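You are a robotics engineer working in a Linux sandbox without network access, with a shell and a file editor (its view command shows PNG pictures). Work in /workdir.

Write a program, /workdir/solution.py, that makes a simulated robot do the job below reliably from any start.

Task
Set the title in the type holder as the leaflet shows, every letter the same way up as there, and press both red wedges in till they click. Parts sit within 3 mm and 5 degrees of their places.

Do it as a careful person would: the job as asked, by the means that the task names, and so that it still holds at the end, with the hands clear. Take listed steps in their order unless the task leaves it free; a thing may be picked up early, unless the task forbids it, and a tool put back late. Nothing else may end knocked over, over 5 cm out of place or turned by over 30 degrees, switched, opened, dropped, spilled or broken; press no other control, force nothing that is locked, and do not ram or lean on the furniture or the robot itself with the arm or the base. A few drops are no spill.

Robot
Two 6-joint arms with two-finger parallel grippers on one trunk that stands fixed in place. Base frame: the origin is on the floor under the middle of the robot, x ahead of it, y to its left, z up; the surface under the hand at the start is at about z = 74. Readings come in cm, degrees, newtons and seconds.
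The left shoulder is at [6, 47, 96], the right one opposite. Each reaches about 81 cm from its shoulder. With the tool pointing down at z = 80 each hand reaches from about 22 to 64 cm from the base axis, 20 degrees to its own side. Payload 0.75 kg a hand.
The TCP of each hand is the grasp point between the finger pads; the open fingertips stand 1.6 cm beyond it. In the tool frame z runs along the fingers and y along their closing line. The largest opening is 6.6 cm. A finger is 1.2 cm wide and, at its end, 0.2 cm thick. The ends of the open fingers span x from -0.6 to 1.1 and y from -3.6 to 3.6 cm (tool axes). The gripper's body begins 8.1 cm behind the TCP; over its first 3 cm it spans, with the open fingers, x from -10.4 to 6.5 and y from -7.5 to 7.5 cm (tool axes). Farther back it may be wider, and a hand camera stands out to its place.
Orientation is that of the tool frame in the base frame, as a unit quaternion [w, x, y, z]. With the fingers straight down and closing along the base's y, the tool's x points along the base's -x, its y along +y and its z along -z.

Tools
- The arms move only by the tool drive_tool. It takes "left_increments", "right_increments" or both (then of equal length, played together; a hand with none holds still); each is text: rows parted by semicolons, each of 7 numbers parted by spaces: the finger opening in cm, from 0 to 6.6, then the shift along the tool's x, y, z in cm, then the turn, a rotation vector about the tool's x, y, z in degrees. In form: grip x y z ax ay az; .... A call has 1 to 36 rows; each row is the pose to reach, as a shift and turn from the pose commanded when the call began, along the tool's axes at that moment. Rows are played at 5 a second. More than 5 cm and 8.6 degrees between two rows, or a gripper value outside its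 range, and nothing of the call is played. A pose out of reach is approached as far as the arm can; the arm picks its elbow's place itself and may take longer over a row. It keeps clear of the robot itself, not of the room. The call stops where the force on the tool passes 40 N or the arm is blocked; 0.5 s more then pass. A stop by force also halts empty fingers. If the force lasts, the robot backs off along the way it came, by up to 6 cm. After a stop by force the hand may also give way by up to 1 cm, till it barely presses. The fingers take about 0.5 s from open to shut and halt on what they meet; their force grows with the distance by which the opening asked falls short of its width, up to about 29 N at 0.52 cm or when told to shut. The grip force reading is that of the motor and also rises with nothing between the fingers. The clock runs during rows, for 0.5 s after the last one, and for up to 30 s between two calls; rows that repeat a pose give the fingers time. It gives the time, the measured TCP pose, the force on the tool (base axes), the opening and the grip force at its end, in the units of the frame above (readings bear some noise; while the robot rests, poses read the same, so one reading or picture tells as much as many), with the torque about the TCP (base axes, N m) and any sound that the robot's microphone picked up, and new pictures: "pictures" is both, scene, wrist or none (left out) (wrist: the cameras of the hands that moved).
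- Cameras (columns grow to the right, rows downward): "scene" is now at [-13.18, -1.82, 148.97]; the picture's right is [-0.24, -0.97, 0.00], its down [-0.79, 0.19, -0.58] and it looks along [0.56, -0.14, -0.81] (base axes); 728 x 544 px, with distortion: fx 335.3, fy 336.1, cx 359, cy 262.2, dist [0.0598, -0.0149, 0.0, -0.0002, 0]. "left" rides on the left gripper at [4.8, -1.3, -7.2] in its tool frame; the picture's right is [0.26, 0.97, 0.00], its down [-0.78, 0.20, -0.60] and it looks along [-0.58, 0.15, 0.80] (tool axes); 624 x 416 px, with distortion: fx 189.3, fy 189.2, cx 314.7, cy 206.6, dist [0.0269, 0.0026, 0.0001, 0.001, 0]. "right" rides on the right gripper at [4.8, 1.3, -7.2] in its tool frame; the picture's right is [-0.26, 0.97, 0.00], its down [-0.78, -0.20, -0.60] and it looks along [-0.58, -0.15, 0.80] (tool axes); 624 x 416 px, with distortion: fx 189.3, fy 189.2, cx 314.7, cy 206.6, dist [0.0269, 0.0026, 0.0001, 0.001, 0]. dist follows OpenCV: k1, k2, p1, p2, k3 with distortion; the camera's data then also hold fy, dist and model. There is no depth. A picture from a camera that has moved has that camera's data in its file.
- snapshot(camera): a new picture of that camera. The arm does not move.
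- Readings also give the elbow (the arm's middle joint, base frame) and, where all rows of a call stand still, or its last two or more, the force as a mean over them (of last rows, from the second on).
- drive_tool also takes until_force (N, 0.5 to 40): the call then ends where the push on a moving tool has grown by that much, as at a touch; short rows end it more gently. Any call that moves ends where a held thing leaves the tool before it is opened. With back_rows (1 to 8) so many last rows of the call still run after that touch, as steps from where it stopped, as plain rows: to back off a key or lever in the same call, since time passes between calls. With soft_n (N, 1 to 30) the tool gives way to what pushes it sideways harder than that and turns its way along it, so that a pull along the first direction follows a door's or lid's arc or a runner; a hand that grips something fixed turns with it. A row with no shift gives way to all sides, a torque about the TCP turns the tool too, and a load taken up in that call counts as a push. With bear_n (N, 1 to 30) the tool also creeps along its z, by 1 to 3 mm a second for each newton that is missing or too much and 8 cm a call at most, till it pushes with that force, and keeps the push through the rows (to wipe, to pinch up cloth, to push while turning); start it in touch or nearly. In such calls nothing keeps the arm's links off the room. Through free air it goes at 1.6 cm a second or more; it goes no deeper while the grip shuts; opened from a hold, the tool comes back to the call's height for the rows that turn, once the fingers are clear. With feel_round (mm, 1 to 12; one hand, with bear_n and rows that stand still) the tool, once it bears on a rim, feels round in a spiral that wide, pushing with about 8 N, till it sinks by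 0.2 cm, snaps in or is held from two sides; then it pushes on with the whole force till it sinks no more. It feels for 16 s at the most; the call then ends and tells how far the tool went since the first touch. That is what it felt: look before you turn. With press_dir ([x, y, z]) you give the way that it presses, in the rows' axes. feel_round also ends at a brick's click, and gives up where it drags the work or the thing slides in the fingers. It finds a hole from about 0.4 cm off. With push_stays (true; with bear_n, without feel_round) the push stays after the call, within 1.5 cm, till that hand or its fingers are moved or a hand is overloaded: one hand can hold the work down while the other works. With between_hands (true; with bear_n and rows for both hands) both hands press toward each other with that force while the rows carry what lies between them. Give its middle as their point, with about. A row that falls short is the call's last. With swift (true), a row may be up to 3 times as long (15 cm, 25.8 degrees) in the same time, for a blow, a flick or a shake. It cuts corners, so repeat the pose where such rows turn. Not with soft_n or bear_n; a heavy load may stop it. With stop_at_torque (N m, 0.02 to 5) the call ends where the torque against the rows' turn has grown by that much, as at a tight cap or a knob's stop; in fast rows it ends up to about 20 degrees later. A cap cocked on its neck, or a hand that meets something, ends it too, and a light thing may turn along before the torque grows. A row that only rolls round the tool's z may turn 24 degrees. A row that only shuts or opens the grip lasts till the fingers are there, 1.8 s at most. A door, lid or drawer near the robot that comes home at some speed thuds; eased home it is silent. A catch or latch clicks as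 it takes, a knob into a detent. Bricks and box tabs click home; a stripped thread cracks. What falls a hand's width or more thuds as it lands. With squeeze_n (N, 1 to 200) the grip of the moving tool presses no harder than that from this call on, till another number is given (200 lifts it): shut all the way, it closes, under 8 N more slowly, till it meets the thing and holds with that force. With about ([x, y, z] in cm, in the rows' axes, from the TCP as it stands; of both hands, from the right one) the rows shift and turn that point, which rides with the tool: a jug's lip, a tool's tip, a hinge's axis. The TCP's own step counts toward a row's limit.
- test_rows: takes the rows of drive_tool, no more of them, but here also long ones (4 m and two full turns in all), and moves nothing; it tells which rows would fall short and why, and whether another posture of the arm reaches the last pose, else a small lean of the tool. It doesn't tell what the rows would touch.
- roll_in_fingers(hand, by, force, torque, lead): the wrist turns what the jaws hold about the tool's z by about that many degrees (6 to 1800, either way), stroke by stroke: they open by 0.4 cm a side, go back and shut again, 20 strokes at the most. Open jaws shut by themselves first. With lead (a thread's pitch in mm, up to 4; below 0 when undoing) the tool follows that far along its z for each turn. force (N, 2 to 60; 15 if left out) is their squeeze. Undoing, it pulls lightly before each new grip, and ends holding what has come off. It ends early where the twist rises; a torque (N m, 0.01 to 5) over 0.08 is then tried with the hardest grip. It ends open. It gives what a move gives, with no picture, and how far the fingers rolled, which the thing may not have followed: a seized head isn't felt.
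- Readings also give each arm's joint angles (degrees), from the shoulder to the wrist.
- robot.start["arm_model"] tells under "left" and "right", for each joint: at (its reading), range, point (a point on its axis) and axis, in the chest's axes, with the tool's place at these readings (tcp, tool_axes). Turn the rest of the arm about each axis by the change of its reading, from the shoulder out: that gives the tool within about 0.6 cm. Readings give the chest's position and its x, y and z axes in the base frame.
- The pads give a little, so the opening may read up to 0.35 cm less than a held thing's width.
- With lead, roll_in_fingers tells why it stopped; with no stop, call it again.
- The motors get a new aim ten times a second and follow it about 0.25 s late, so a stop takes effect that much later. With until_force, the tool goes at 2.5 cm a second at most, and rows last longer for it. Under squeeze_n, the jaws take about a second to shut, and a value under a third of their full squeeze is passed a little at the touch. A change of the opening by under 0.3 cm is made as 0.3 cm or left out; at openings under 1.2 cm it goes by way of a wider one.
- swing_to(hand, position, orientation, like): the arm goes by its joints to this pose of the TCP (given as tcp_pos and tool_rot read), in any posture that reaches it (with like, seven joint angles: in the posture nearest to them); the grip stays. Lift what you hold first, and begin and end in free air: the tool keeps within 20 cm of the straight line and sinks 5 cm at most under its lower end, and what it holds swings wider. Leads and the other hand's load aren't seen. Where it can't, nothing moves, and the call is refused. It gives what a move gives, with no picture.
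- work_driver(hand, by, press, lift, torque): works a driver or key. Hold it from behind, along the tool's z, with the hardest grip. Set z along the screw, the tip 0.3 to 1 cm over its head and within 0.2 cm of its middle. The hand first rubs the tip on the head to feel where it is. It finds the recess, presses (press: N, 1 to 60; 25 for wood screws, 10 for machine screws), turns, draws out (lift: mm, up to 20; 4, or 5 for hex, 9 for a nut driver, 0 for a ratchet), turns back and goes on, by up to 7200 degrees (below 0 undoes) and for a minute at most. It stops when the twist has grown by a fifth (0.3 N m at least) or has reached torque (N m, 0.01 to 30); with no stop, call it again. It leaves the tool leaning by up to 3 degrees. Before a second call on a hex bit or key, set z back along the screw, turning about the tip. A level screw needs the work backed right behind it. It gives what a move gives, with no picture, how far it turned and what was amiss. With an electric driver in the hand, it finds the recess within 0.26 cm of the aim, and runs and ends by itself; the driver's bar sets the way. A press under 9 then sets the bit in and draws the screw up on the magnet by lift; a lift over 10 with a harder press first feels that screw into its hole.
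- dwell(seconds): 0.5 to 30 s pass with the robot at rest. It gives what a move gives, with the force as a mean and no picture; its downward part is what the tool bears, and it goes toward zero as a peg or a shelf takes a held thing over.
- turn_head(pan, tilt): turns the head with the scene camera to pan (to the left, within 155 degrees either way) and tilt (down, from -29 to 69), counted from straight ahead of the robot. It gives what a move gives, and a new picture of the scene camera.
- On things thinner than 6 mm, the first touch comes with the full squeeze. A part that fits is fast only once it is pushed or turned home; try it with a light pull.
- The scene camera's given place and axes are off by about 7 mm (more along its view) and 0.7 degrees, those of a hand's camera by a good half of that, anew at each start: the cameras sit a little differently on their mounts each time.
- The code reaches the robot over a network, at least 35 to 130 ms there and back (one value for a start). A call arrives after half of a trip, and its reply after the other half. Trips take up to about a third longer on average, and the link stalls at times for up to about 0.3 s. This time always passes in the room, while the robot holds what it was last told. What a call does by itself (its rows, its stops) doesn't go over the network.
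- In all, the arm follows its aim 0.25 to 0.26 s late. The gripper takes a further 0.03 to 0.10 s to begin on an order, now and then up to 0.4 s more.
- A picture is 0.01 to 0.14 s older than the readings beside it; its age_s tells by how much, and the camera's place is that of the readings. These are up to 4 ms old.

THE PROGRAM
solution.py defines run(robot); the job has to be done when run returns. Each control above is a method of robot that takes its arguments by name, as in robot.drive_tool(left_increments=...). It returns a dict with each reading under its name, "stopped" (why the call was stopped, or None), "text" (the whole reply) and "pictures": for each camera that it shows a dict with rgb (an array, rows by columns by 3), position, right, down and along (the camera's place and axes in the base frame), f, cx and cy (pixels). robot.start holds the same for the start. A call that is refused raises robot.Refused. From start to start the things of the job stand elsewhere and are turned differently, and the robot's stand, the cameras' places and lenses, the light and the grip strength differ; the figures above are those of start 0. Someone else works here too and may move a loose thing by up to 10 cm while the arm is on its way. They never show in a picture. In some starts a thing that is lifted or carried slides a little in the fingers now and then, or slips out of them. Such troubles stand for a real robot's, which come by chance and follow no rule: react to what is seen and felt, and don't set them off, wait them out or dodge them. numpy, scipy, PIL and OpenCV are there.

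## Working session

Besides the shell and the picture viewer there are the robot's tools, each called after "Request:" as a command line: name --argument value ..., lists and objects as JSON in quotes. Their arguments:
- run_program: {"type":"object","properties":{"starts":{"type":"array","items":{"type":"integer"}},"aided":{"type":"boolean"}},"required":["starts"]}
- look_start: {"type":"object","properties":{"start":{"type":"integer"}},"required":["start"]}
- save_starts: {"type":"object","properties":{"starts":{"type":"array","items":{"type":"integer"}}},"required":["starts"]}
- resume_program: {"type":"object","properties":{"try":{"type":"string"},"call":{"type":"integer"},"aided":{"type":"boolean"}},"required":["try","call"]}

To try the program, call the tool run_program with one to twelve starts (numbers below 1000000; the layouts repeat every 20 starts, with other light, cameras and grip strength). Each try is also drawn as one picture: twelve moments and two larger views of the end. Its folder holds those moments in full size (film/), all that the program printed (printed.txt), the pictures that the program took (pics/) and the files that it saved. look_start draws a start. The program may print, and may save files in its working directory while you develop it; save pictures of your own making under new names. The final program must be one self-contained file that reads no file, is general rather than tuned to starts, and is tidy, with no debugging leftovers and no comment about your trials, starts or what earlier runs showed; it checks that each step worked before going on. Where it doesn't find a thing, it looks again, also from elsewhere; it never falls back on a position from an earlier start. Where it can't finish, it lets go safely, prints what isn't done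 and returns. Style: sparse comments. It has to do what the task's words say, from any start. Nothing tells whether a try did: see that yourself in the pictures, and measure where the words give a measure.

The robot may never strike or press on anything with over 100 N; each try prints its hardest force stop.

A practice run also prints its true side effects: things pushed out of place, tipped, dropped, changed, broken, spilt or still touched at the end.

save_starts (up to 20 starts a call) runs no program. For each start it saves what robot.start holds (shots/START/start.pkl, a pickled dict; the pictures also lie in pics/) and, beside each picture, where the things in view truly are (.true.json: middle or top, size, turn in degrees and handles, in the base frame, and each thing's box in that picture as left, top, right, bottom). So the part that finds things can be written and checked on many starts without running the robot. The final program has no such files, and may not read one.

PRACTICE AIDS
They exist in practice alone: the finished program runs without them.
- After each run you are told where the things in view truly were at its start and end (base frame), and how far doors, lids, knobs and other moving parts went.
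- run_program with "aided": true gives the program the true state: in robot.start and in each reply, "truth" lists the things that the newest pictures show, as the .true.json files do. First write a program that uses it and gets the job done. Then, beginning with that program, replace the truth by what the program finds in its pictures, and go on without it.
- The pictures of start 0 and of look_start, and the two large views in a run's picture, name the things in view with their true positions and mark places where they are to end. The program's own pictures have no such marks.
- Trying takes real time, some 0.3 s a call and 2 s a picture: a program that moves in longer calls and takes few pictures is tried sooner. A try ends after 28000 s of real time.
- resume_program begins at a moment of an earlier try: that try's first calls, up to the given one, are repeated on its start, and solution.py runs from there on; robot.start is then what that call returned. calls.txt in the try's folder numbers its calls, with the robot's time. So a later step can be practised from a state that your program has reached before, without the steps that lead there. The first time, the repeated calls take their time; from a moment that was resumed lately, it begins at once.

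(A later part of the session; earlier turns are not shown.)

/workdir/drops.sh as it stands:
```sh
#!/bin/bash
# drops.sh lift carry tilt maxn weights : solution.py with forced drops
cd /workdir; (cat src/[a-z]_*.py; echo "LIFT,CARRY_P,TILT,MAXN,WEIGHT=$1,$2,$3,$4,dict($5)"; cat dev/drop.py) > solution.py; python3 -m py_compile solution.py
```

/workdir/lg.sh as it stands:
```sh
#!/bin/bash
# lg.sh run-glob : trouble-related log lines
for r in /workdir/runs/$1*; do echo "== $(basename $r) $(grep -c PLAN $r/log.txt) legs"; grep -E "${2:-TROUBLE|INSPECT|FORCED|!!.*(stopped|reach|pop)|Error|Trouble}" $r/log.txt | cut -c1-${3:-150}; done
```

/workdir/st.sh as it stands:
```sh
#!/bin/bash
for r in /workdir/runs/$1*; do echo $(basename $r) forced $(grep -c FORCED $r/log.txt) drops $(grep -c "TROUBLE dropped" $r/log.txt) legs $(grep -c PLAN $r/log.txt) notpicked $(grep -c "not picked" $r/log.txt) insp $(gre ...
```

```bash
cd /workdir; ./st.sh 025; ./lg.sh 025 'TROUBLE|INSPECT|!!.*(stopped|reach|pop|thud)|Error|Trouble' 130; python3 -c "
import cv2
im=cv2.imread('runs/025_start101/film.png'); print(im.shape)
h=im.shape[0]; cv2.imwrite('v/a.png',cv2.resize(im[int(h*.55):],None,fx=.8,fy=.8,interpolation=cv2.INTER_AREA))"
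```

```text
025_start100 forced 0 drops 0 legs 16 notpicked 0 insp 0 none 0 rough 0 drags 0 unconf 0 stops 0
025_start101 forced 0 drops 1 legs 24 notpicked 2 insp 2 none 0 rough 0 drags 0 unconf 0 stops 0
025_start102 forced 0 drops 0 legs 21 notpicked 1 insp 1 none 1 rough 0 drags 0 unconf 0 stops 0
025_start103 forced 0 drops 0 legs 17 notpicked 0 insp 0 none 0 rough 0 drags 0 unconf 0 stops 0
025_start104 forced 0 drops 0 legs 17 notpicked 0 insp 0 none 0 rough 0 drags 0 unconf 0 stops 0
025_start105 forced 0 drops 1 legs 17 notpicked 0 insp 0 none 0 rough 0 drags 0 unconf 0 stops 0
025_start106 forced 0 drops 0 legs 20 notpicked 1 insp 0 none 0 rough 0 drags 0 unconf 0 stops 0
025_start107 forced 0 drops 0 legs 16 notpicked 0 insp 0 none 0 rough 0 drags 0 unconf 0 stops 0
025_start108 forced 0 drops 0 legs 20 notpicked 1 insp 0 none 0 rough 0 drags 0 unconf 0 stops 0
025_start109 forced 0 drops 0 legs 19 notpicked 0 insp 0 none 0 rough 0 drags 0 unconf 0 stops 0
== 025_start100 16 legs
== 025_start101 24 legs
   !! 286.7 [] stopped in row 9 (right hand): the held thing left the tool; the commanded pose is now the measured one []
TROUBLE dropped at [1.52 1.14 6.1 ] insert K
  INSPECT K [-2.65 -1.52] K(-2.2 -1.5 0.93 -108 up[ 1.   -0.01  0.04] q0.76/5176) [0.76 5.18 0.68 4.87]
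  INSPECT K [-11.8   -4.86] K(-11.9 -5.1 0.02 -59 up[1.   0.01 0.01] q0.70/2898) [0.7  2.9  0.63 2.51]
TROUBLE not picked
TROUBLE not picked
== 025_start102 21 legs
TROUBLE not picked
  INSPECT K [-11.78   5.24] None [ 0.3  -0.57  0.12 -0.57]
== 025_start103 17 legs
== 025_start104 17 legs
== 025_start105 17 legs
   !! 137.1 [] stopped in row 6 (right hand): the held thing left the tool; the commanded pose is now the measured one []
TROUBLE dropped at [ -7.8  -19.34   6.26] pick O
== 025_start106 20 legs
TROUBLE not picked
== 025_start107 16 legs
== 025_start108 20 legs
TROUBLE not picked
== 025_start109 19 legs
(1000, 1280, 3)
```

View /workdir/v/a.png

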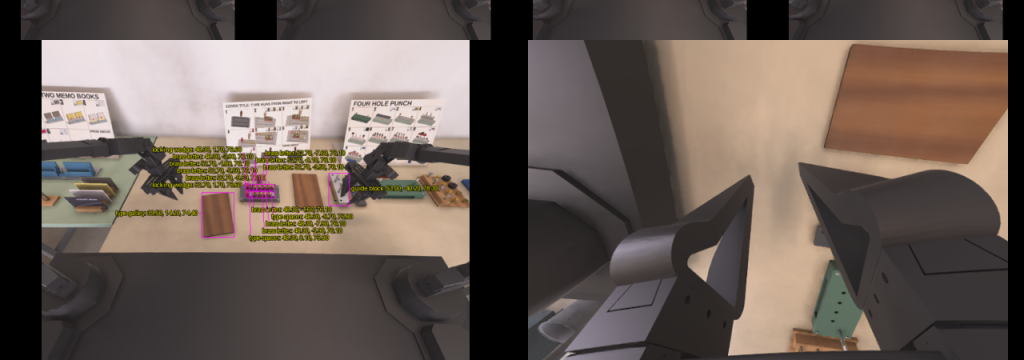

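```bash
cd /workdir && for r in 101 102 106 108; do echo "=== $r"; grep -vE "^   (mv|creep)|holder \[" runs/025_start$r/log.txt | grep -B4 -A3 "not picked" | cut -c1-210; done
```

```text
=== 101
  SET O(-2.2 2.4 0.89 -0 q0.64/1872) [ 0.02 -0.01 -0.03  0.01 -0.03 -0.03]
PLAN 1.6 spacer(-19.7 19.4 0.79 11 q0.90/1448!) <spacer ('l', -90, 24, None, 1.3)> spacer(-2.2 4.6 0.92 180 q0.00/0)
  seen []
  relocated [spacer(-19.7 19.9 0.79 11 q0.23/-148)]
TROUBLE not picked
  seen [spacer(-13.9 14.2 0.76 10 q0.76/1573!)]
PLAN 0.9 spacer(-13.9 14.2 0.76 10 q0.76/1573!) <spacer ('l', 90, 24, None, 1.3)> spacer(-2.2 4.6 0.92 0 q0.00/0)
  seen [spacer(-13.8 14.2 0.85 10 q0.92/1920!)]
--
  SET spacer(-2.2 4.2 0.92 -0 q0.85/1172) [-0.   -0.01  0.   -0.01  0.03 -0.03]
PLAN 2.6 wedge(10.8 -25.0 0.81 -2 q0.95/966!) <wedge ('r', -90, 24, None, 1.3)> wedge(-2.2 5.7 0.92 0 q0.00/0)
  seen [wedge(10.3 -25.3 0.84 -1 q0.91/1042!)]
  gripped 2.35 [-0.26 -0.01 -0.35]
TROUBLE not picked
  seen [wedge(10.0 -25.1 0.83 -3 q0.83/592!)]
PLAN 4.8 wedge(10.0 -25.1 0.83 -3 q0.83/592!) <wedge ('r', 90, 3, None, 1.3)> wedge(-12.0 -5.0 0.00 0 q0.00/0)
  seen [wedge(10.1 -25.1 0.83 -3 q0.76/917!)]
=== 102
  seen [K(-11.8 5.2 0.03 -0 q0.68/1513!)]
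PLAN 0.8 K(-11.8 5.2 0.03 -0 q0.68/1513!) <K ('r', -90, 30, None, 1.3)> K(2.2 0.9 0.92 0 q0.00/0)
  seen []
  relocated [K(-12.2 4.7 0.02 -0 q0.16/-598)]
TROUBLE not picked
  seen []
  INSPECT K [-11.78   5.24] None [ 0.3  -0.57  0.12 -0.57]
  seen [K(-20.5 0.4 0.04 0 q0.61/1499!)]
=== 106
  SET M(-2.2 -3.9 0.89 0 q0.72/1877) [ 0.03 -0.04 -0.03  0.15  0.07  0.06]
PLAN 2.3 E(1.4 19.3 0.76 -7 q0.89/1996!) <E ('l', 90, 35, None, 1.3)> E(-2.2 -1.5 0.92 0 q0.00/0)
  seen []
  relocated [E(1.9 19.7 0.76 -7 q0.20/-576)]
TROUBLE not picked
  seen [E(3.8 13.5 0.72 -6 q0.72/2072!), O(-3.8 19.8 0.78 -3 q0.73/1853!), spacer(-9.0 20.5 0.81 -5 q0.59/797!)]
PLAN 2.7 E(3.8 13.5 0.72 -6 q0.72/2072!) <E ('l', 90, 35, None, 1.3)> E(-2.2 -1.5 0.92 0 q0.00/0)
  seen [E(3.8 13.6 0.68 -5 q0.82/2294!)]
=== 108
  in at [ 0.01  0.   -0.08] [-0.9  5.5  2.6]
  SET spacer(-2.2 4.2 0.92 -0 q0.79/1109) [-0.01  0.01  0.    0.02  0.04 -0.07]
PLAN 6.2 wedge(7.0 20.7 0.80 -26 q0.94/855!) <wedge ('l', 0, -10, None, 1.3)> wedge(-12.0 5.0 0.00 -30 q0.00/0)
  relocated [wedge(7.2 20.7 0.81 -26 q0.64/508)]
TROUBLE not picked
PLAN 8.7 wedge(7.2 20.7 0.81 -26 q0.64/508) <wedge ('l', 0, -30, None, 1.3)> wedge(-11.0 0.0 0.00 -30 q0.00/0)
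  relocated [wedge(7.2 20.6 0.67 -27 q0.70/990)]
  gripped 1.09 [-0.05 -0.09 -0.14]
```

Request:
run_program --starts '[110,111,112,113,114,115,116,117,118,119]'

```text
start 110: the program ran to its end; ended at 749 s after 374 calls; force stops 0; side effects: none; picture: runs/026_start110/film.png
truly, at the start (base frame, cm): brass letter middle [41.6, -27.6, 76.0], turned -94.0 degrees; brass letter middle [43.6, 19.7, 76.0], turned -77.0 degrees; brass letter middle [52.7, -22.4, 76.0], turned -6.0 degrees; brass letter middle [49.8, 14.6, 76.0], turned -86.0 degrees; brass letter middle [39.2, 13.0, 76.0], turned -81.0 degrees; brass letter middle [47.3, -22.0, 76.0], turned -91.0 degrees; type spacer middle [44.5, 13.8, 75.7], turned -167.0 degrees; brass letter middle [42.1, -21.7, 76.0], turned -92.0 degrees; brass letter middle [48.9, 20.5, 76.0], turned -81.0 degrees; brass letter middle [52.3, -28.4, 76.0], turned -89.0 degrees; brass letter middle [46.9, -28.0, 76.0], turned -2.0 degrees; type spacer middle [38.3, 18.9, 75.7], turned -81.0 degrees; locking wedge middle [54.2, 21.3, 76.4], turned -85.0 degrees; locking wedge middle [57.6, -28.8, 76.4], turned -94.0 degrees; type galley middle [46.7, 17.1, 74.4], turned -81.0 degrees; type galley middle [49.8, -25.2, 74.4], turned -94.0 degrees
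truly, at the end (base frame, cm): brass letter middle [52.7, -9.5, 76.1], turned -90.0 degrees; brass letter middle [48.3, -1.6, 76.1], turned -90.0 degrees; brass letter middle [52.7, -5.5, 76.1], turned -90.0 degrees; brass letter middle [52.7, -3.5, 76.1], turned -90.0 degrees; brass letter middle [48.3, -5.9, 76.1], turned -90.0 degrees; brass letter middle [52.7, -0.1, 76.1], turned -90.0 degrees; type spacer middle [48.3, -9.7, 75.8], turned -90.0 degrees; brass letter middle [48.3, -7.9, 76.1], turned -90.0 degrees; brass letter middle [52.7, -1.8, 76.1], turned -90.0 degrees; brass letter middle [48.3, -3.9, 76.1], turned -90.0 degrees; brass letter middle [52.7, -7.6, 76.1], turned -90.0 degrees; type spacer middle [48.3, 0.2, 75.8], turned -92.0 degrees; locking wedge middle [52.7, 1.7, 76.6], turned -91.0 degrees; locking wedge middle [48.3, 1.7, 76.6], turned -91.0 degrees; type galley middle [46.7, 17.1, 74.4], turned -81.0 degrees; type galley middle [49.8, -25.2, 74.4], turned -94.0 degrees
The title is set and both wedges have clicked.

start 111: the program ran to its end; ended at 803 s after 391 calls; force stops 0; side effects: none; picture: runs/026_start111/film.png
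truly, at the start (base frame, cm): brass letter middle [45.4, -26.2, 76.0], turned -95.0 degrees; brass letter middle [43.0, 19.7, 76.0], turned -72.0 degrees; brass letter middle [56.6, -21.1, 76.0], turned -7.0 degrees; brass letter middle [49.7, 15.2, 76.0], turned -81.0 degrees; brass letter middle [39.3, 12.5, 76.0], turned -76.0 degrees; brass letter middle [51.2, -20.7, 76.0], turned -92.0 degrees; type spacer middle [44.5, 13.9, 75.7], turned -162.0 degrees; brass letter middle [45.9, -20.2, 76.0], turned -93.0 degrees; brass letter middle [48.2, 21.0, 76.0], turned -76.0 degrees; brass letter middle [56.1, -27.1, 76.0], turned -90.0 degrees; brass letter middle [50.7, -26.6, 76.0], turned -3.0 degrees; type spacer middle [37.8, 18.4, 75.7], turned -76.0 degrees; locking wedge middle [53.3, 22.3, 76.4], turned -80.0 degrees; locking wedge middle [61.3, -27.6, 76.4], turned -95.0 degrees; type galley middle [46.3, 17.4, 74.4], turned -76.0 degrees; type galley middle [53.6, -23.9, 74.4], turned -95.0 degrees
truly, at the end (base frame, cm): brass letter middle [52.7, -9.5, 76.1], turned -90.0 degrees; brass letter middle [48.3, -1.6, 76.1], turned -90.0 degrees; brass letter middle [52.7, -5.5, 76.1], turned -90.0 degrees; brass letter middle [52.7, -3.5, 76.1], turned -90.0 degrees; brass letter middle [48.3, -5.9, 76.1], turned -90.0 degrees; brass letter middle [52.7, -0.1, 76.1], turned -90.0 degrees; type spacer middle [48.3, -9.7, 75.8], turned -90.0 degrees; brass letter middle [48.3, -7.9, 76.1], turned -90.0 degrees; brass letter middle [52.7, -1.8, 76.1], turned -90.0 degrees; brass letter middle [48.3, -3.9, 76.1], turned -90.0 degrees; brass letter middle [52.7, -7.6, 76.1], turned -90.0 degrees; type spacer middle [48.3, 0.1, 75.8], turned -90.0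 degrees; locking wedge middle [52.7, 1.7, 76.6], turned -90.0 degrees; locking wedge middle [48.3, 1.7, 76.6], turned -91.0 degrees; type galley middle [46.3, 17.4, 74.4], turned -76.0 degrees; guide block middle [53.0, -40.2, 78.3], turned 0.0 degrees
The title is set and both wedges have clicked.

start 112: the program ran to its end; ended at 848 s after 388 calls; force stops 0; side effects: none; picture: runs/026_start112/film.png
truly, at the start (base frame, cm): brass letter middle [31.1, -19.8, 76.0], turned -124.0 degrees; brass letter middle [40.9, 17.2, 76.0], turned -54.0 degrees; brass letter middle [43.3, -20.8, 76.0], turned -36.0 degrees; brass letter middle [48.6, 14.9, 76.0], turned -63.0 degrees; brass letter middle [39.5, 9.3, 76.0], turned -58.0 degrees; brass letter middle [38.8, -17.8, 76.0], turned -121.0 degrees; type spacer middle [44.0, 12.0, 75.7], turned -144.0 degrees; brass letter middle [34.5, -14.8, 76.0], turned -122.0 degrees; brass letter middle [45.5, 20.0, 76.0], turned -58.0 degrees; brass letter middle [39.9, -25.8, 76.0], turned -119.0 degrees; brass letter middle [35.5, -22.8, 76.0], turned -32.0 degrees; type spacer middle [36.4, 14.4, 75.7], turned -58.0 degrees; locking wedge middle [50.0, 22.8, 76.4], turned -62.0 degrees; locking wedge middle [44.3, -28.8, 76.4], turned -124.0 degrees; type galley middle [44.8, 16.0, 74.4], turned -58.0 degrees; type galley middle [39.4, -21.8, 74.4], turned -124.0 degrees
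truly, at the end (base frame, cm): brass letter middle [52.7, -9.5, 76.1], turned -90.0 degrees; brass letter middle [48.3, -1.6, 76.1], turned -90.0 degrees; brass letter middle [52.7, -5.5, 76.1], turned -90.0 degrees; brass letter middle [52.7, -3.5, 76.1], turned -90.0 degrees; brass letter middle [48.3, -5.9, 76.1], turned -90.0 degrees; brass letter middle [52.7, -0.1, 76.1], turned -91.0 degrees; type spacer middle [48.3, -9.7, 75.8], turned -90.0 degrees; brass letter middle [48.3, -3.9, 76.1], turned -90.0 degrees; brass letter middle [52.7, -1.8, 76.1], turned -90.0 degrees; brass letter middle [48.3, -7.9, 76.1], turned -90.0 degrees; brass letter middle [52.7, -7.6, 76.1], turned -90.0 degrees; type spacer middle [48.3, 0.3, 75.8], turned 90.0 degrees; locking wedge middle [52.7, 1.7, 76.6], turned -90.0 degrees; locking wedge middle [48.3, 1.7, 76.6], turned 90.0 degrees; type galley middle [39.4, -21.8, 74.4], turned -124.0 degrees; type galley middle [44.8, 16.0, 74.4], turned -58.0 degrees
The title is set and both wedges have clicked.

start 113: the program ran to its end; ended at 703 s after 357 calls; force stops 0; side effects: none; picture: runs/026_start113/film.png
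truly, at the start (base frame, cm): brass letter middle [33.3, -21.4, 76.0], turned -100.0 degrees; brass letter middle [44.1, 17.0, 76.0], turned -88.0 degrees; brass letter middle [44.9, -17.3, 76.0], turned -12.0 degrees; brass letter middle [49.2, 10.8, 76.0], turned -97.0 degrees; brass letter middle [38.5, 11.2, 76.0], turned -92.0 degrees; brass letter middle [39.6, -16.4, 76.0], turned -97.0 degrees; type spacer middle [43.8, 11.0, 75.7], turned -178.0 degrees; brass letter middle [34.3, -15.5, 76.0], turned -98.0 degrees; brass letter middle [49.5, 16.8, 76.0], turned -92.0 degrees; brass letter middle [43.9, -23.2, 76.0], turned -95.0 degrees; brass letter middle [38.6, -22.3, 76.0], turned -8.0 degrees; type spacer middle [38.8, 17.2, 75.7], turned -92.0 degrees; locking wedge middle [54.8, 16.5, 76.4], turned -96.0 degrees; locking wedge middle [49.1, -24.1, 76.4], turned -100.0 degrees; type galley middle [41.7, -19.8, 74.4], turned -100.0 degrees; type galley middle [46.7, 13.9, 74.4], turned -92.0 degrees
truly, at the end (base frame, cm): brass letter middle [52.7, -9.5, 76.1], turned -90.0 degrees; brass letter middle [48.3, -1.6, 76.1], turned -90.0 degrees; brass letter middle [52.7, -5.5, 76.1], turned -90.0 degrees; brass letter middle [52.7, -3.5, 76.1], turned -90.0 degrees; brass letter middle [52.7, -1.8, 76.1], turned -90.0 degrees; brass letter middle [52.7, -0.1, 76.1], turned -90.0 degrees; type spacer middle [48.3, 0.2, 75.8], turned 90.0 degrees; brass letter middle [48.3, -7.9, 76.1], turned -90.0 degrees; brass letter middle [48.3, -5.9, 76.1], turned -90.0 degrees; brass letter middle [48.3, -3.9, 76.1], turned -90.0 degrees; brass letter middle [52.7, -7.6, 76.1], turned -90.0 degrees; type spacer middle [48.3, -9.7, 75.8], turned -90.0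 degrees; locking wedge middle [52.7, 1.7, 76.6], turned -90.0 degrees; locking wedge middle [48.3, 1.7, 76.6], turned -91.0 degrees; type galley middle [41.7, -19.8, 74.4], turned -100.0 degrees; type galley middle [46.7, 13.9, 74.4], turned -92.0 degrees
The title is set and both wedges have clicked.

start 114: the program ran to its end; ended at 795 s after 394 calls; force stops 0; side effects: none; picture: runs/026_start114/film.png
truly, at the start (base frame, cm): brass letter middle [45.5, -25.0, 76.0], turned -83.0 degrees; brass letter middle [45.0, 19.3, 76.0], turned -81.0 degrees; brass letter middle [55.3, -17.7, 76.0], turned 5.0 degrees; brass letter middle [50.9, 13.9, 76.0], turned -90.0 degrees; brass letter middle [40.3, 12.8, 76.0], turned -85.0 degrees; brass letter middle [49.9, -18.4, 76.0], turned -80.0 degrees; type spacer middle [45.5, 13.4, 75.7], turned -171.0 degrees; brass letter middle [44.7, -19.1, 76.0], turned -81.0 degrees; brass letter middle [50.4, 19.8, 76.0], turned -85.0 degrees; brass letter middle [56.1, -23.6, 76.0], turned -78.0 degrees; brass letter middle [50.7, -24.3, 76.0], turned 9.0 degrees; type spacer middle [39.7, 18.8, 75.7], turned -85.0 degrees; locking wedge middle [55.6, 20.3, 76.4], turned -89.0 degrees; locking wedge middle [61.3, -23.0, 76.4], turned -83.0 degrees; type galley middle [53.0, -21.0, 74.4], turned -83.0 degrees; type galley middle [47.9, 16.6, 74.4], turned -85.0 degrees
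truly, at the end (base frame, cm): brass letter middle [52.7, -9.5, 76.1], turned -90.0 degrees; brass letter middle [48.3, -1.6, 76.1], turned -90.0 degrees; brass letter middle [52.7, -5.5, 76.1], turned -90.0 degrees; brass letter middle [52.7, -3.5, 76.1], turned -90.0 degrees; brass letter middle [48.3, -5.9, 76.1], turned -90.0 degrees; brass letter middle [52.7, -0.1, 76.1], turned -90.0 degrees; type spacer middle [48.3, -9.7, 75.8], turned -90.0 degrees; brass letter middle [48.3, -7.9, 76.1], turned -90.0 degrees; brass letter middle [52.7, -1.8, 76.1], turned -90.0 degrees; brass letter middle [48.3, -3.9, 76.1], turned -90.0 degrees; brass letter middle [52.7, -7.6, 76.1], turned -90.0 degrees; type spacer middle [48.3, 0.1, 75.8], turned -90.0 degrees; locking wedge middle [52.7, 1.7, 76.6], turned -90.0 degrees; locking wedge middle [48.3, 1.6, 76.6], turned -91.0 degrees; type galley middle [47.9, 16.6, 74.4], turned -85.0 degrees; guide block middle [53.0, -40.2, 78.3], turned 0.0 degrees
The title is set and both wedges have clicked.

start 115: the program ran to its end; ended at 832 s after 389 calls; force stops 0; side effects: none; picture: runs/026_start115/film.png
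truly, at the start (base frame, cm): brass letter middle [32.7, -16.1, 76.0], turned -124.0 degrees; brass letter middle [45.5, 17.1, 76.0], turned -75.0 degrees; brass letter middle [44.9, -17.1, 76.0], turned -36.0 degrees; brass letter middle [52.0, 12.3, 76.0], turned -84.0 degrees; brass letter middle [41.5, 10.2, 76.0], turned -79.0 degrees; brass letter middle [40.4, -14.1, 76.0], turned -121.0 degrees; type spacer middle [46.7, 11.2, 75.7], turned -165.0 degrees; brass letter middle [36.0, -11.1, 76.0], turned -122.0 degrees; brass letter middle [50.8, 18.2, 76.0], turned -79.0 degrees; brass letter middle [41.6, -22.1, 76.0], turned -119.0 degrees; brass letter middle [37.1, -19.1, 76.0], turned -32.0 degrees; type spacer middle [40.3, 16.1, 75.7], turned -79.0 degrees; locking wedge middle [56.0, 19.2, 76.4], turned -83.0 degrees; locking wedge middle [46.0, -25.0, 76.4], turned -124.0 degrees; type galley middle [48.8, 14.7, 74.4], turned -79.0 degrees; type galley middle [41.0, -18.1, 74.4], turned -124.0 degrees
truly, at the end (base frame, cm): brass letter middle [52.7, -9.5, 76.1], turned -90.0 degrees; brass letter middle [48.3, -1.6, 76.1], turned -90.0 degrees; brass letter middle [52.7, -5.5, 76.1], turned -90.0 degrees; brass letter middle [52.7, -3.5, 76.1], turned -90.0 degrees; brass letter middle [52.7, -1.8, 76.1], turned -90.0 degrees; brass letter middle [52.7, -0.1, 76.1], turned -90.0 degrees; type spacer middle [48.3, -9.7, 75.8], turned -90.0 degrees; brass letter middle [48.3, -3.9, 76.1], turned -90.0 degrees; brass letter middle [48.3, -5.9, 76.1], turned -90.0 degrees; brass letter middle [48.3, -7.9, 76.1], turned -90.0 degrees; brass letter middle [52.7, -7.6, 76.1], turned -90.0 degrees; type spacer middle [48.3, 0.1, 75.8], turned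 -90.0 degrees; locking wedge middle [52.7, 1.7, 76.6], turned -90.0 degrees; locking wedge middle [48.3, 1.7, 76.6], turned 89.0 degrees; guide block middle [53.0, -40.2, 78.3], turned 0.0 degrees; type galley middle [41.0, -18.1, 74.4], turned -124.0 degrees
The title is set and both wedges have clicked.

start 116: the program ran to its end; ended at 748 s after 352 calls; force stops 0; side effects: none; picture: runs/026_start116/film.png
truly, at the start (base frame, cm): brass letter middle [41.2, -31.2, 76.0], turned -74.0 degrees; brass letter middle [34.8, 15.5, 76.0], turned -57.0 degrees; brass letter middle [49.8, -22.5, 76.0], turned 14.0 degrees; brass letter middle [42.4, 12.8, 76.0], turned -66.0 degrees; brass letter middle [33.0, 7.7, 76.0], turned -61.0 degrees; brass letter middle [44.6, -24.0, 76.0], turned -71.0 degrees; type spacer middle [37.7, 10.3, 75.7], turned -147.0 degrees; brass letter middle [39.5, -25.5, 76.0], turned -72.0 degrees; brass letter middle [39.5, 18.1, 76.0], turned -61.0 degrees; brass letter middle [51.5, -28.2, 76.0], turned -69.0 degrees; brass letter middle [46.3, -29.7, 76.0], turned 18.0 degrees; type spacer middle [30.1, 13.0, 75.7], turned -61.0 degrees; locking wedge middle [44.2, 20.6, 76.4], turned -65.0 degrees; locking wedge middle [56.6, -26.7, 76.4], turned -74.0 degrees; type galley middle [38.6, 14.2, 74.4], turned -61.0 degrees; type galley middle [48.1, -26.1, 74.4], turned -74.0 degrees
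truly, at the end (base frame, cm): brass letter middle [52.7, -9.5, 76.1], turned -90.0 degrees; brass letter middle [48.3, -1.6, 76.1], turned -90.0 degrees; brass letter middle [52.7, -5.5, 76.1], turned -90.0 degrees; brass letter middle [52.7, -3.5, 76.1], turned -90.0 degrees; brass letter middle [52.7, -1.8, 76.1], turned -90.0 degrees; brass letter middle [52.7, -0.1, 76.1], turned -90.0 degrees; type spacer middle [48.3, 0.3, 75.8], turned -91.0 degrees; brass letter middle [48.3, -7.9, 76.1], turned -90.0 degrees; brass letter middle [48.3, -5.9, 76.1], turned -90.0 degrees; brass letter middle [48.3, -3.9, 76.1], turned -90.0 degrees; brass letter middle [52.7, -7.6, 76.1], turned -90.0 degrees; type spacer middle [48.3, -9.7, 75.8], turned -90.0 degrees; locking wedge middle [52.7, 1.7, 76.6], turned 90.0 degrees; locking wedge middle [48.3, 1.7, 76.6], turned -90.0 degrees; type galley middle [38.6, 14.2, 74.4], turned -61.0 degrees; type galley middle [48.1, -26.1, 74.4], turned -74.0 degrees
The title is set and both wedges have clicked.

start 117: the program ran to its end; ended at 715 s after 362 calls; force stops 0; side effects: none; picture: runs/026_start117/film.png
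truly, at the start (base frame, cm): brass letter middle [36.3, -28.8, 76.0], turned -80.0 degrees; brass letter middle [43.5, 19.5, 76.0], turned -77.0 degrees; brass letter middle [45.8, -21.0, 76.0], turned 8.0 degrees; brass letter middle [49.8, 14.3, 76.0], turned -86.0 degrees; brass letter middle [39.2, 12.7, 76.0], turned -81.0 degrees; brass letter middle [40.5, -21.9, 76.0], turned -77.0 degrees; type spacer middle [44.4, 13.5, 75.7], turned -167.0 degrees; brass letter middle [35.3, -22.8, 76.0], turned -78.0 degrees; brass letter middle [48.9, 20.3, 76.0], turned -81.0 degrees; brass letter middle [46.8, -26.9, 76.0], turned -75.0 degrees; brass letter middle [41.5, -27.8, 76.0], turned 12.0 degrees; type spacer middle [38.3, 18.7, 75.7], turned -81.0 degrees; locking wedge middle [54.1, 21.1, 76.4], turned -85.0 degrees; locking wedge middle [52.1, -26.0, 76.4], turned -80.0 degrees; type galley middle [46.6, 16.9, 74.4], turned -81.0 degrees; type galley middle [43.7, -24.4, 74.4], turned -80.0 degrees
truly, at the end (base frame, cm): brass letter middle [52.7, -9.5, 76.1], turned -90.0 degrees; brass letter middle [48.3, -1.6, 76.1], turned -90.0 degrees; brass letter middle [52.7, -5.5, 76.1], turned -90.0 degrees; brass letter middle [52.7, -3.5, 76.1], turned -90.0 degrees; brass letter middle [52.7, -1.8, 76.1], turned -90.0 degrees; brass letter middle [52.7, -0.1, 76.1], turned -90.0 degrees; type spacer middle [48.3, -9.7, 75.8], turned -90.0 degrees; brass letter middle [48.3, -7.9, 76.1], turned -90.0 degrees; brass letter middle [48.3, -5.9, 76.1], turned -90.0 degrees; brass letter middle [48.3, -3.9, 76.1], turned -90.0 degrees; brass letter middle [52.7, -7.6, 76.1], turned -90.0 degrees; type spacer middle [48.3, 0.2, 75.8], turned -90.0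 degrees; locking wedge middle [52.7, 1.7, 76.6], turned -90.0 degrees; locking wedge middle [48.3, 1.7, 76.6], turned -90.0 degrees; type galley middle [43.6, -24.4, 74.4], turned -80.0 degrees; type galley middle [46.6, 16.9, 74.4], turned -81.0 degrees
The title is set and both wedges have clicked.

start 118: the program ran to its end; ended at 764 s after 373 calls; force stops 0; side effects: none; picture: runs/026_start118/film.png
truly, at the start (base frame, cm): brass letter middle [41.0, -29.2, 76.0], turned -85.0 degrees; brass letter middle [46.8, 20.0, 76.0], turned -82.0 degrees; brass letter middle [51.1, -22.3, 76.0], turned 3.0 degrees; brass letter middle [52.6, 14.4, 76.0], turned -91.0 degrees; brass letter middle [41.9, 13.7, 76.0], turned -86.0 degrees; brass letter middle [45.8, -22.7, 76.0], turned -82.0 degrees; type spacer middle [47.2, 14.0, 75.7], turned -172.0 degrees; brass letter middle [40.5, -23.2, 76.0], turned -83.0 degrees; brass letter middle [52.2, 20.4, 76.0], turned -86.0 degrees; brass letter middle [51.7, -28.2, 76.0], turned -80.0 degrees; brass letter middle [46.3, -28.7, 76.0], turned 7.0 degrees; type spacer middle [41.5, 19.7, 75.7], turned -86.0 degrees; locking wedge middle [57.5, 20.7, 76.4], turned -90.0 degrees; locking wedge middle [56.9, -27.8, 76.4], turned -85.0 degrees; type galley middle [48.7, -25.5, 74.4], turned -85.0 degrees; type galley middle [49.7, 17.2, 74.4], turned -86.0 degrees
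truly, at the end (base frame, cm): brass letter middle [52.7, -9.5, 76.1], turned -90.0 degrees; brass letter middle [48.3, -1.6, 76.1], turned -90.0 degrees; brass letter middle [52.7, -5.5, 76.1], turned -90.0 degrees; brass letter middle [52.7, -3.5, 76.1], turned -91.0 degrees; brass letter middle [52.7, -1.8, 76.1], turned -91.0 degrees; brass letter middle [52.7, 0.0, 76.1], turned -90.0 degrees; type spacer middle [48.3, 0.1, 75.8], turned 90.0 degrees; brass letter middle [48.3, -7.9, 76.1], turned -90.0 degrees; brass letter middle [48.3, -5.9, 76.1], turned -90.0 degrees; brass letter middle [48.3, -3.9, 76.1], turned -90.0 degrees; brass letter middle [52.7, -7.6, 76.1], turned -90.0 degrees; type spacer middle [48.3, -9.7, 75.8], turned -90.0 degrees; locking wedge middle [52.7, 1.7, 76.6], turned -89.0 degrees; locking wedge middle [48.3, 1.7, 76.6], turned -90.0 degrees; type galley middle [48.7, -25.5, 74.4], turned -85.0 degrees; type galley middle [49.7, 17.2, 74.4], turned -86.0 degrees
The title is set and both wedges have clicked.

start 119: the program ran to its end; ended at 849 s after 405 calls; force stops 0; side effects: none; picture: runs/026_start119/film.png
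truly, at the start (base frame, cm): brass letter middle [40.4, -26.8, 76.0], turned -78.0 degrees; brass letter middle [52.8, 20.1, 76.0], turned -92.0 degrees; brass letter middle [49.5, -18.6, 76.0], turned 10.0 degrees; brass letter middle [57.5, 13.5, 76.0], turned -101.0 degrees; brass letter middle [46.9, 14.7, 76.0], turned -96.0 degrees; brass letter middle [44.2, -19.8, 76.0], turned -75.0 degrees; type spacer middle [52.2, 14.1, 75.7], turned 178.0 degrees; brass letter middle [39.1, -20.9, 76.0], turned -76.0 degrees; brass letter middle [58.2, 19.5, 76.0], turned -96.0 degrees; brass letter middle [50.8, -24.5, 76.0], turned -73.0 degrees; brass letter middle [45.5, -25.7, 76.0], turned 14.0 degrees; type spacer middle [47.6, 20.6, 75.7], turned -96.0 degrees; locking wedge middle [63.5, 18.9, 76.4], turned -100.0 degrees; locking wedge middle [56.0, -23.3, 76.4], turned -78.0 degrees; type galley middle [55.2, 16.8, 74.4], turned -96.0 degrees; type galley middle [47.5, -22.1, 74.4], turned -78.0 degrees
truly, at the end (base frame, cm): brass letter middle [52.7, -9.5, 76.1], turned -90.0 degrees; brass letter middle [48.3, -1.6, 76.1], turned -90.0 degrees; brass letter middle [52.7, -5.5, 76.1], turned -90.0 degrees; brass letter middle [52.7, -3.5, 76.1], turned -90.0 degrees; brass letter middle [52.7, -1.8, 76.1], turned -90.0 degrees; brass letter middle [52.7, 0.0, 76.1], turned -90.0 degrees; type spacer middle [48.3, -9.7, 75.8], turned -90.0 degrees; brass letter middle [48.3, -7.9, 76.1], turned -90.0 degrees; brass letter middle [48.3, -5.9, 76.1], turned -90.0 degrees; brass letter middle [48.3, -3.9, 76.1], turned -90.0 degrees; brass letter middle [52.7, -7.6, 76.1], turned -90.0 degrees; type spacer middle [48.3, 0.1, 75.8], turned -90.0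 degrees; locking wedge middle [48.3, 1.7, 76.6], turned -90.0 degrees; locking wedge middle [52.7, 1.7, 76.6], turned -90.0 degrees; type galley middle [47.5, -22.1, 74.4], turned -78.0 degrees; guide block middle [53.0, -40.2, 78.3], turned 0.0 degrees
The title is set and both wedges have clicked.
```

```bash
cd /workdir; ./st.sh 026; ./lg.sh 026 'TROUBLE|INSPECT|!!.*(stopped|reach|pop|thud)|Error|Trouble' 130 | grep -v "^==.*legs$" ; for r in runs/026*; do grep -vE "^   (mv|creep)|holder \[" $r/log.txt | grep -B2 -A1 "not picked" | cut -c1-150; done; grep -c snap runs/02[56]*/log.txt | tr '\n' ' ' | sed 's/runs\///g;s/\/log.txt//g'
```

```text
026_start110 forced 0 drops 1 legs 18 notpicked 0 insp 0 none 0 rough 0 drags 0 unconf 0 stops 0
026_start111 forced 0 drops 0 legs 19 notpicked 0 insp 0 none 0 rough 0 drags 0 unconf 0 stops 0
026_start112 forced 0 drops 0 legs 20 notpicked 1 insp 0 none 0 rough 0 drags 0 unconf 0 stops 0
026_start113 forced 0 drops 0 legs 17 notpicked 0 insp 0 none 0 rough 0 drags 0 unconf 0 stops 0
026_start114 forced 0 drops 0 legs 19 notpicked 0 insp 0 none 0 rough 0 drags 0 unconf 0 stops 0
026_start115 forced 0 drops 0 legs 20 notpicked 1 insp 0 none 0 rough 0 drags 0 unconf 0 stops 0
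026_start116 forced 0 drops 0 legs 17 notpicked 0 insp 0 none 0 rough 0 drags 0 unconf 0 stops 0
026_start117 forced 0 drops 0 legs 17 notpicked 0 insp 0 none 0 rough 0 drags 0 unconf 0 stops 0
026_start118 forced 0 drops 0 legs 18 notpicked 0 insp 0 none 0 rough 0 drags 0 unconf 0 stops 0
026_start119 forced 0 drops 0 legs 20 notpicked 0 insp 0 none 0 rough 0 drags 0 unconf 0 stops 0
   !! 560.2 [] stopped in row 6 (left hand): the held thing left the tool; the commanded pose is now the measured one []
TROUBLE dropped at [-11.19  16.97   5.76] pick E
TROUBLE not picked
TROUBLE not picked
PLAN 4.3 T(-11.3 -14.0 0.83 -31 q0.78/1285!) <T ('r', -90, 30, None, 1.3)> T(2.2 4.4 0.92 0 q0.00/0)
  seen [T(-11.6 -13.8 0.78 -31 q0.86/1519!)]
TROUBLE not picked
PLAN 4.9 T(-11.6 -13.8 0.78 -31 q0.86/1519!) <T ('r', 90, 30, None, 1.3)> T(-11.0 -4.0 0.00 60 q0.00/0)
  seen []
  relocated [E(0.7 22.6 0.71 11 q0.42/-494)]
TROUBLE not picked
  seen [E(5.4 17.9 0.78 11 q0.75/2277!), O(-5.3 21.1 0.81 16 q0.75/1980!), spacer(-10.5 20.1 0.80 11 q0.60/806!)]
025_start100:2 025_start101:2 025_start102:2 025_start103:2 025_start104:2 025_start105:2 025_start106:2 025_start107:2 025_start108:2 025_start109:2 026_start110:2 026_start111:2 026_start112:2 026_start113:2 026_start114:2 026_start115:2 026_start116:2 026_start117:2 026_start118:2 026_start119:2 
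```

```bash
cd /workdir && cp solution.py sol_025.py && cat dev/drop.py && ./drops.sh 0.08 0.2 0.3 3 wedge=1.5,spacer=1.5
```

```text
# test harness: lets go of the part at random moments
_rng=np.random.default_rng(); _P=dict(lift=LIFT,carry=CARRY_P,tilt=TILT); _count={}
_pick,_travel=Job.pick,Job.travel
def _release(job):
    arm=job.active; _count[job.grasp.kind]=_count.get(job.grasp.kind,0)+1
    arm.fingers(job.grasp.span+1.2,rows=2); arm.fingers(0,rows=3)
def _chance(job,what):
    k=job.grasp.kind
    return _count.get(k,0)<MAXN and _rng.random()<_P[what]*WEIGHT.get(k,1)
def _tilt(job):
    if _rng.random()<_P['tilt']:
        a=job.active; T=a.tool(); p=job.held().pose@job.grasp.pivot
        G=lifted(p@pose(turn=(0,-_rng.uniform(15,60),0))@inv(p)@T,.7)
        if a.strain(G)<9: a.move(G)
def pick(job,part,grasp):
    ok=_pick(job,part,grasp)
    if ok and _chance(job,'lift'): say('FORCED lift'); _tilt(job); _release(job)
    return ok
def travel(job,arm,goal,**o):
    if job.grasp and _chance(job,'carry'):
        s=_rng.choice([_rng.uniform(.5,1),_rng.uniform(.8,1),_rng.uniform(.8,1),1]); say('FORCED carry %.2f'%s)
        path=arm.sweep(arm.q,goal); arm.follow(path[:max(1,int(round(s*len(path))))]); _tilt(job); _release(job)
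    return _travel(job,arm,goal,**o)
Job.pick,Job.travel=pick,travel
_chance0=_chance
def _chance(job,what):
    if what=='carry' and LIFT==0 and job.active.tag[:6]!='insert': return False
    return _chance0(job,what)
```

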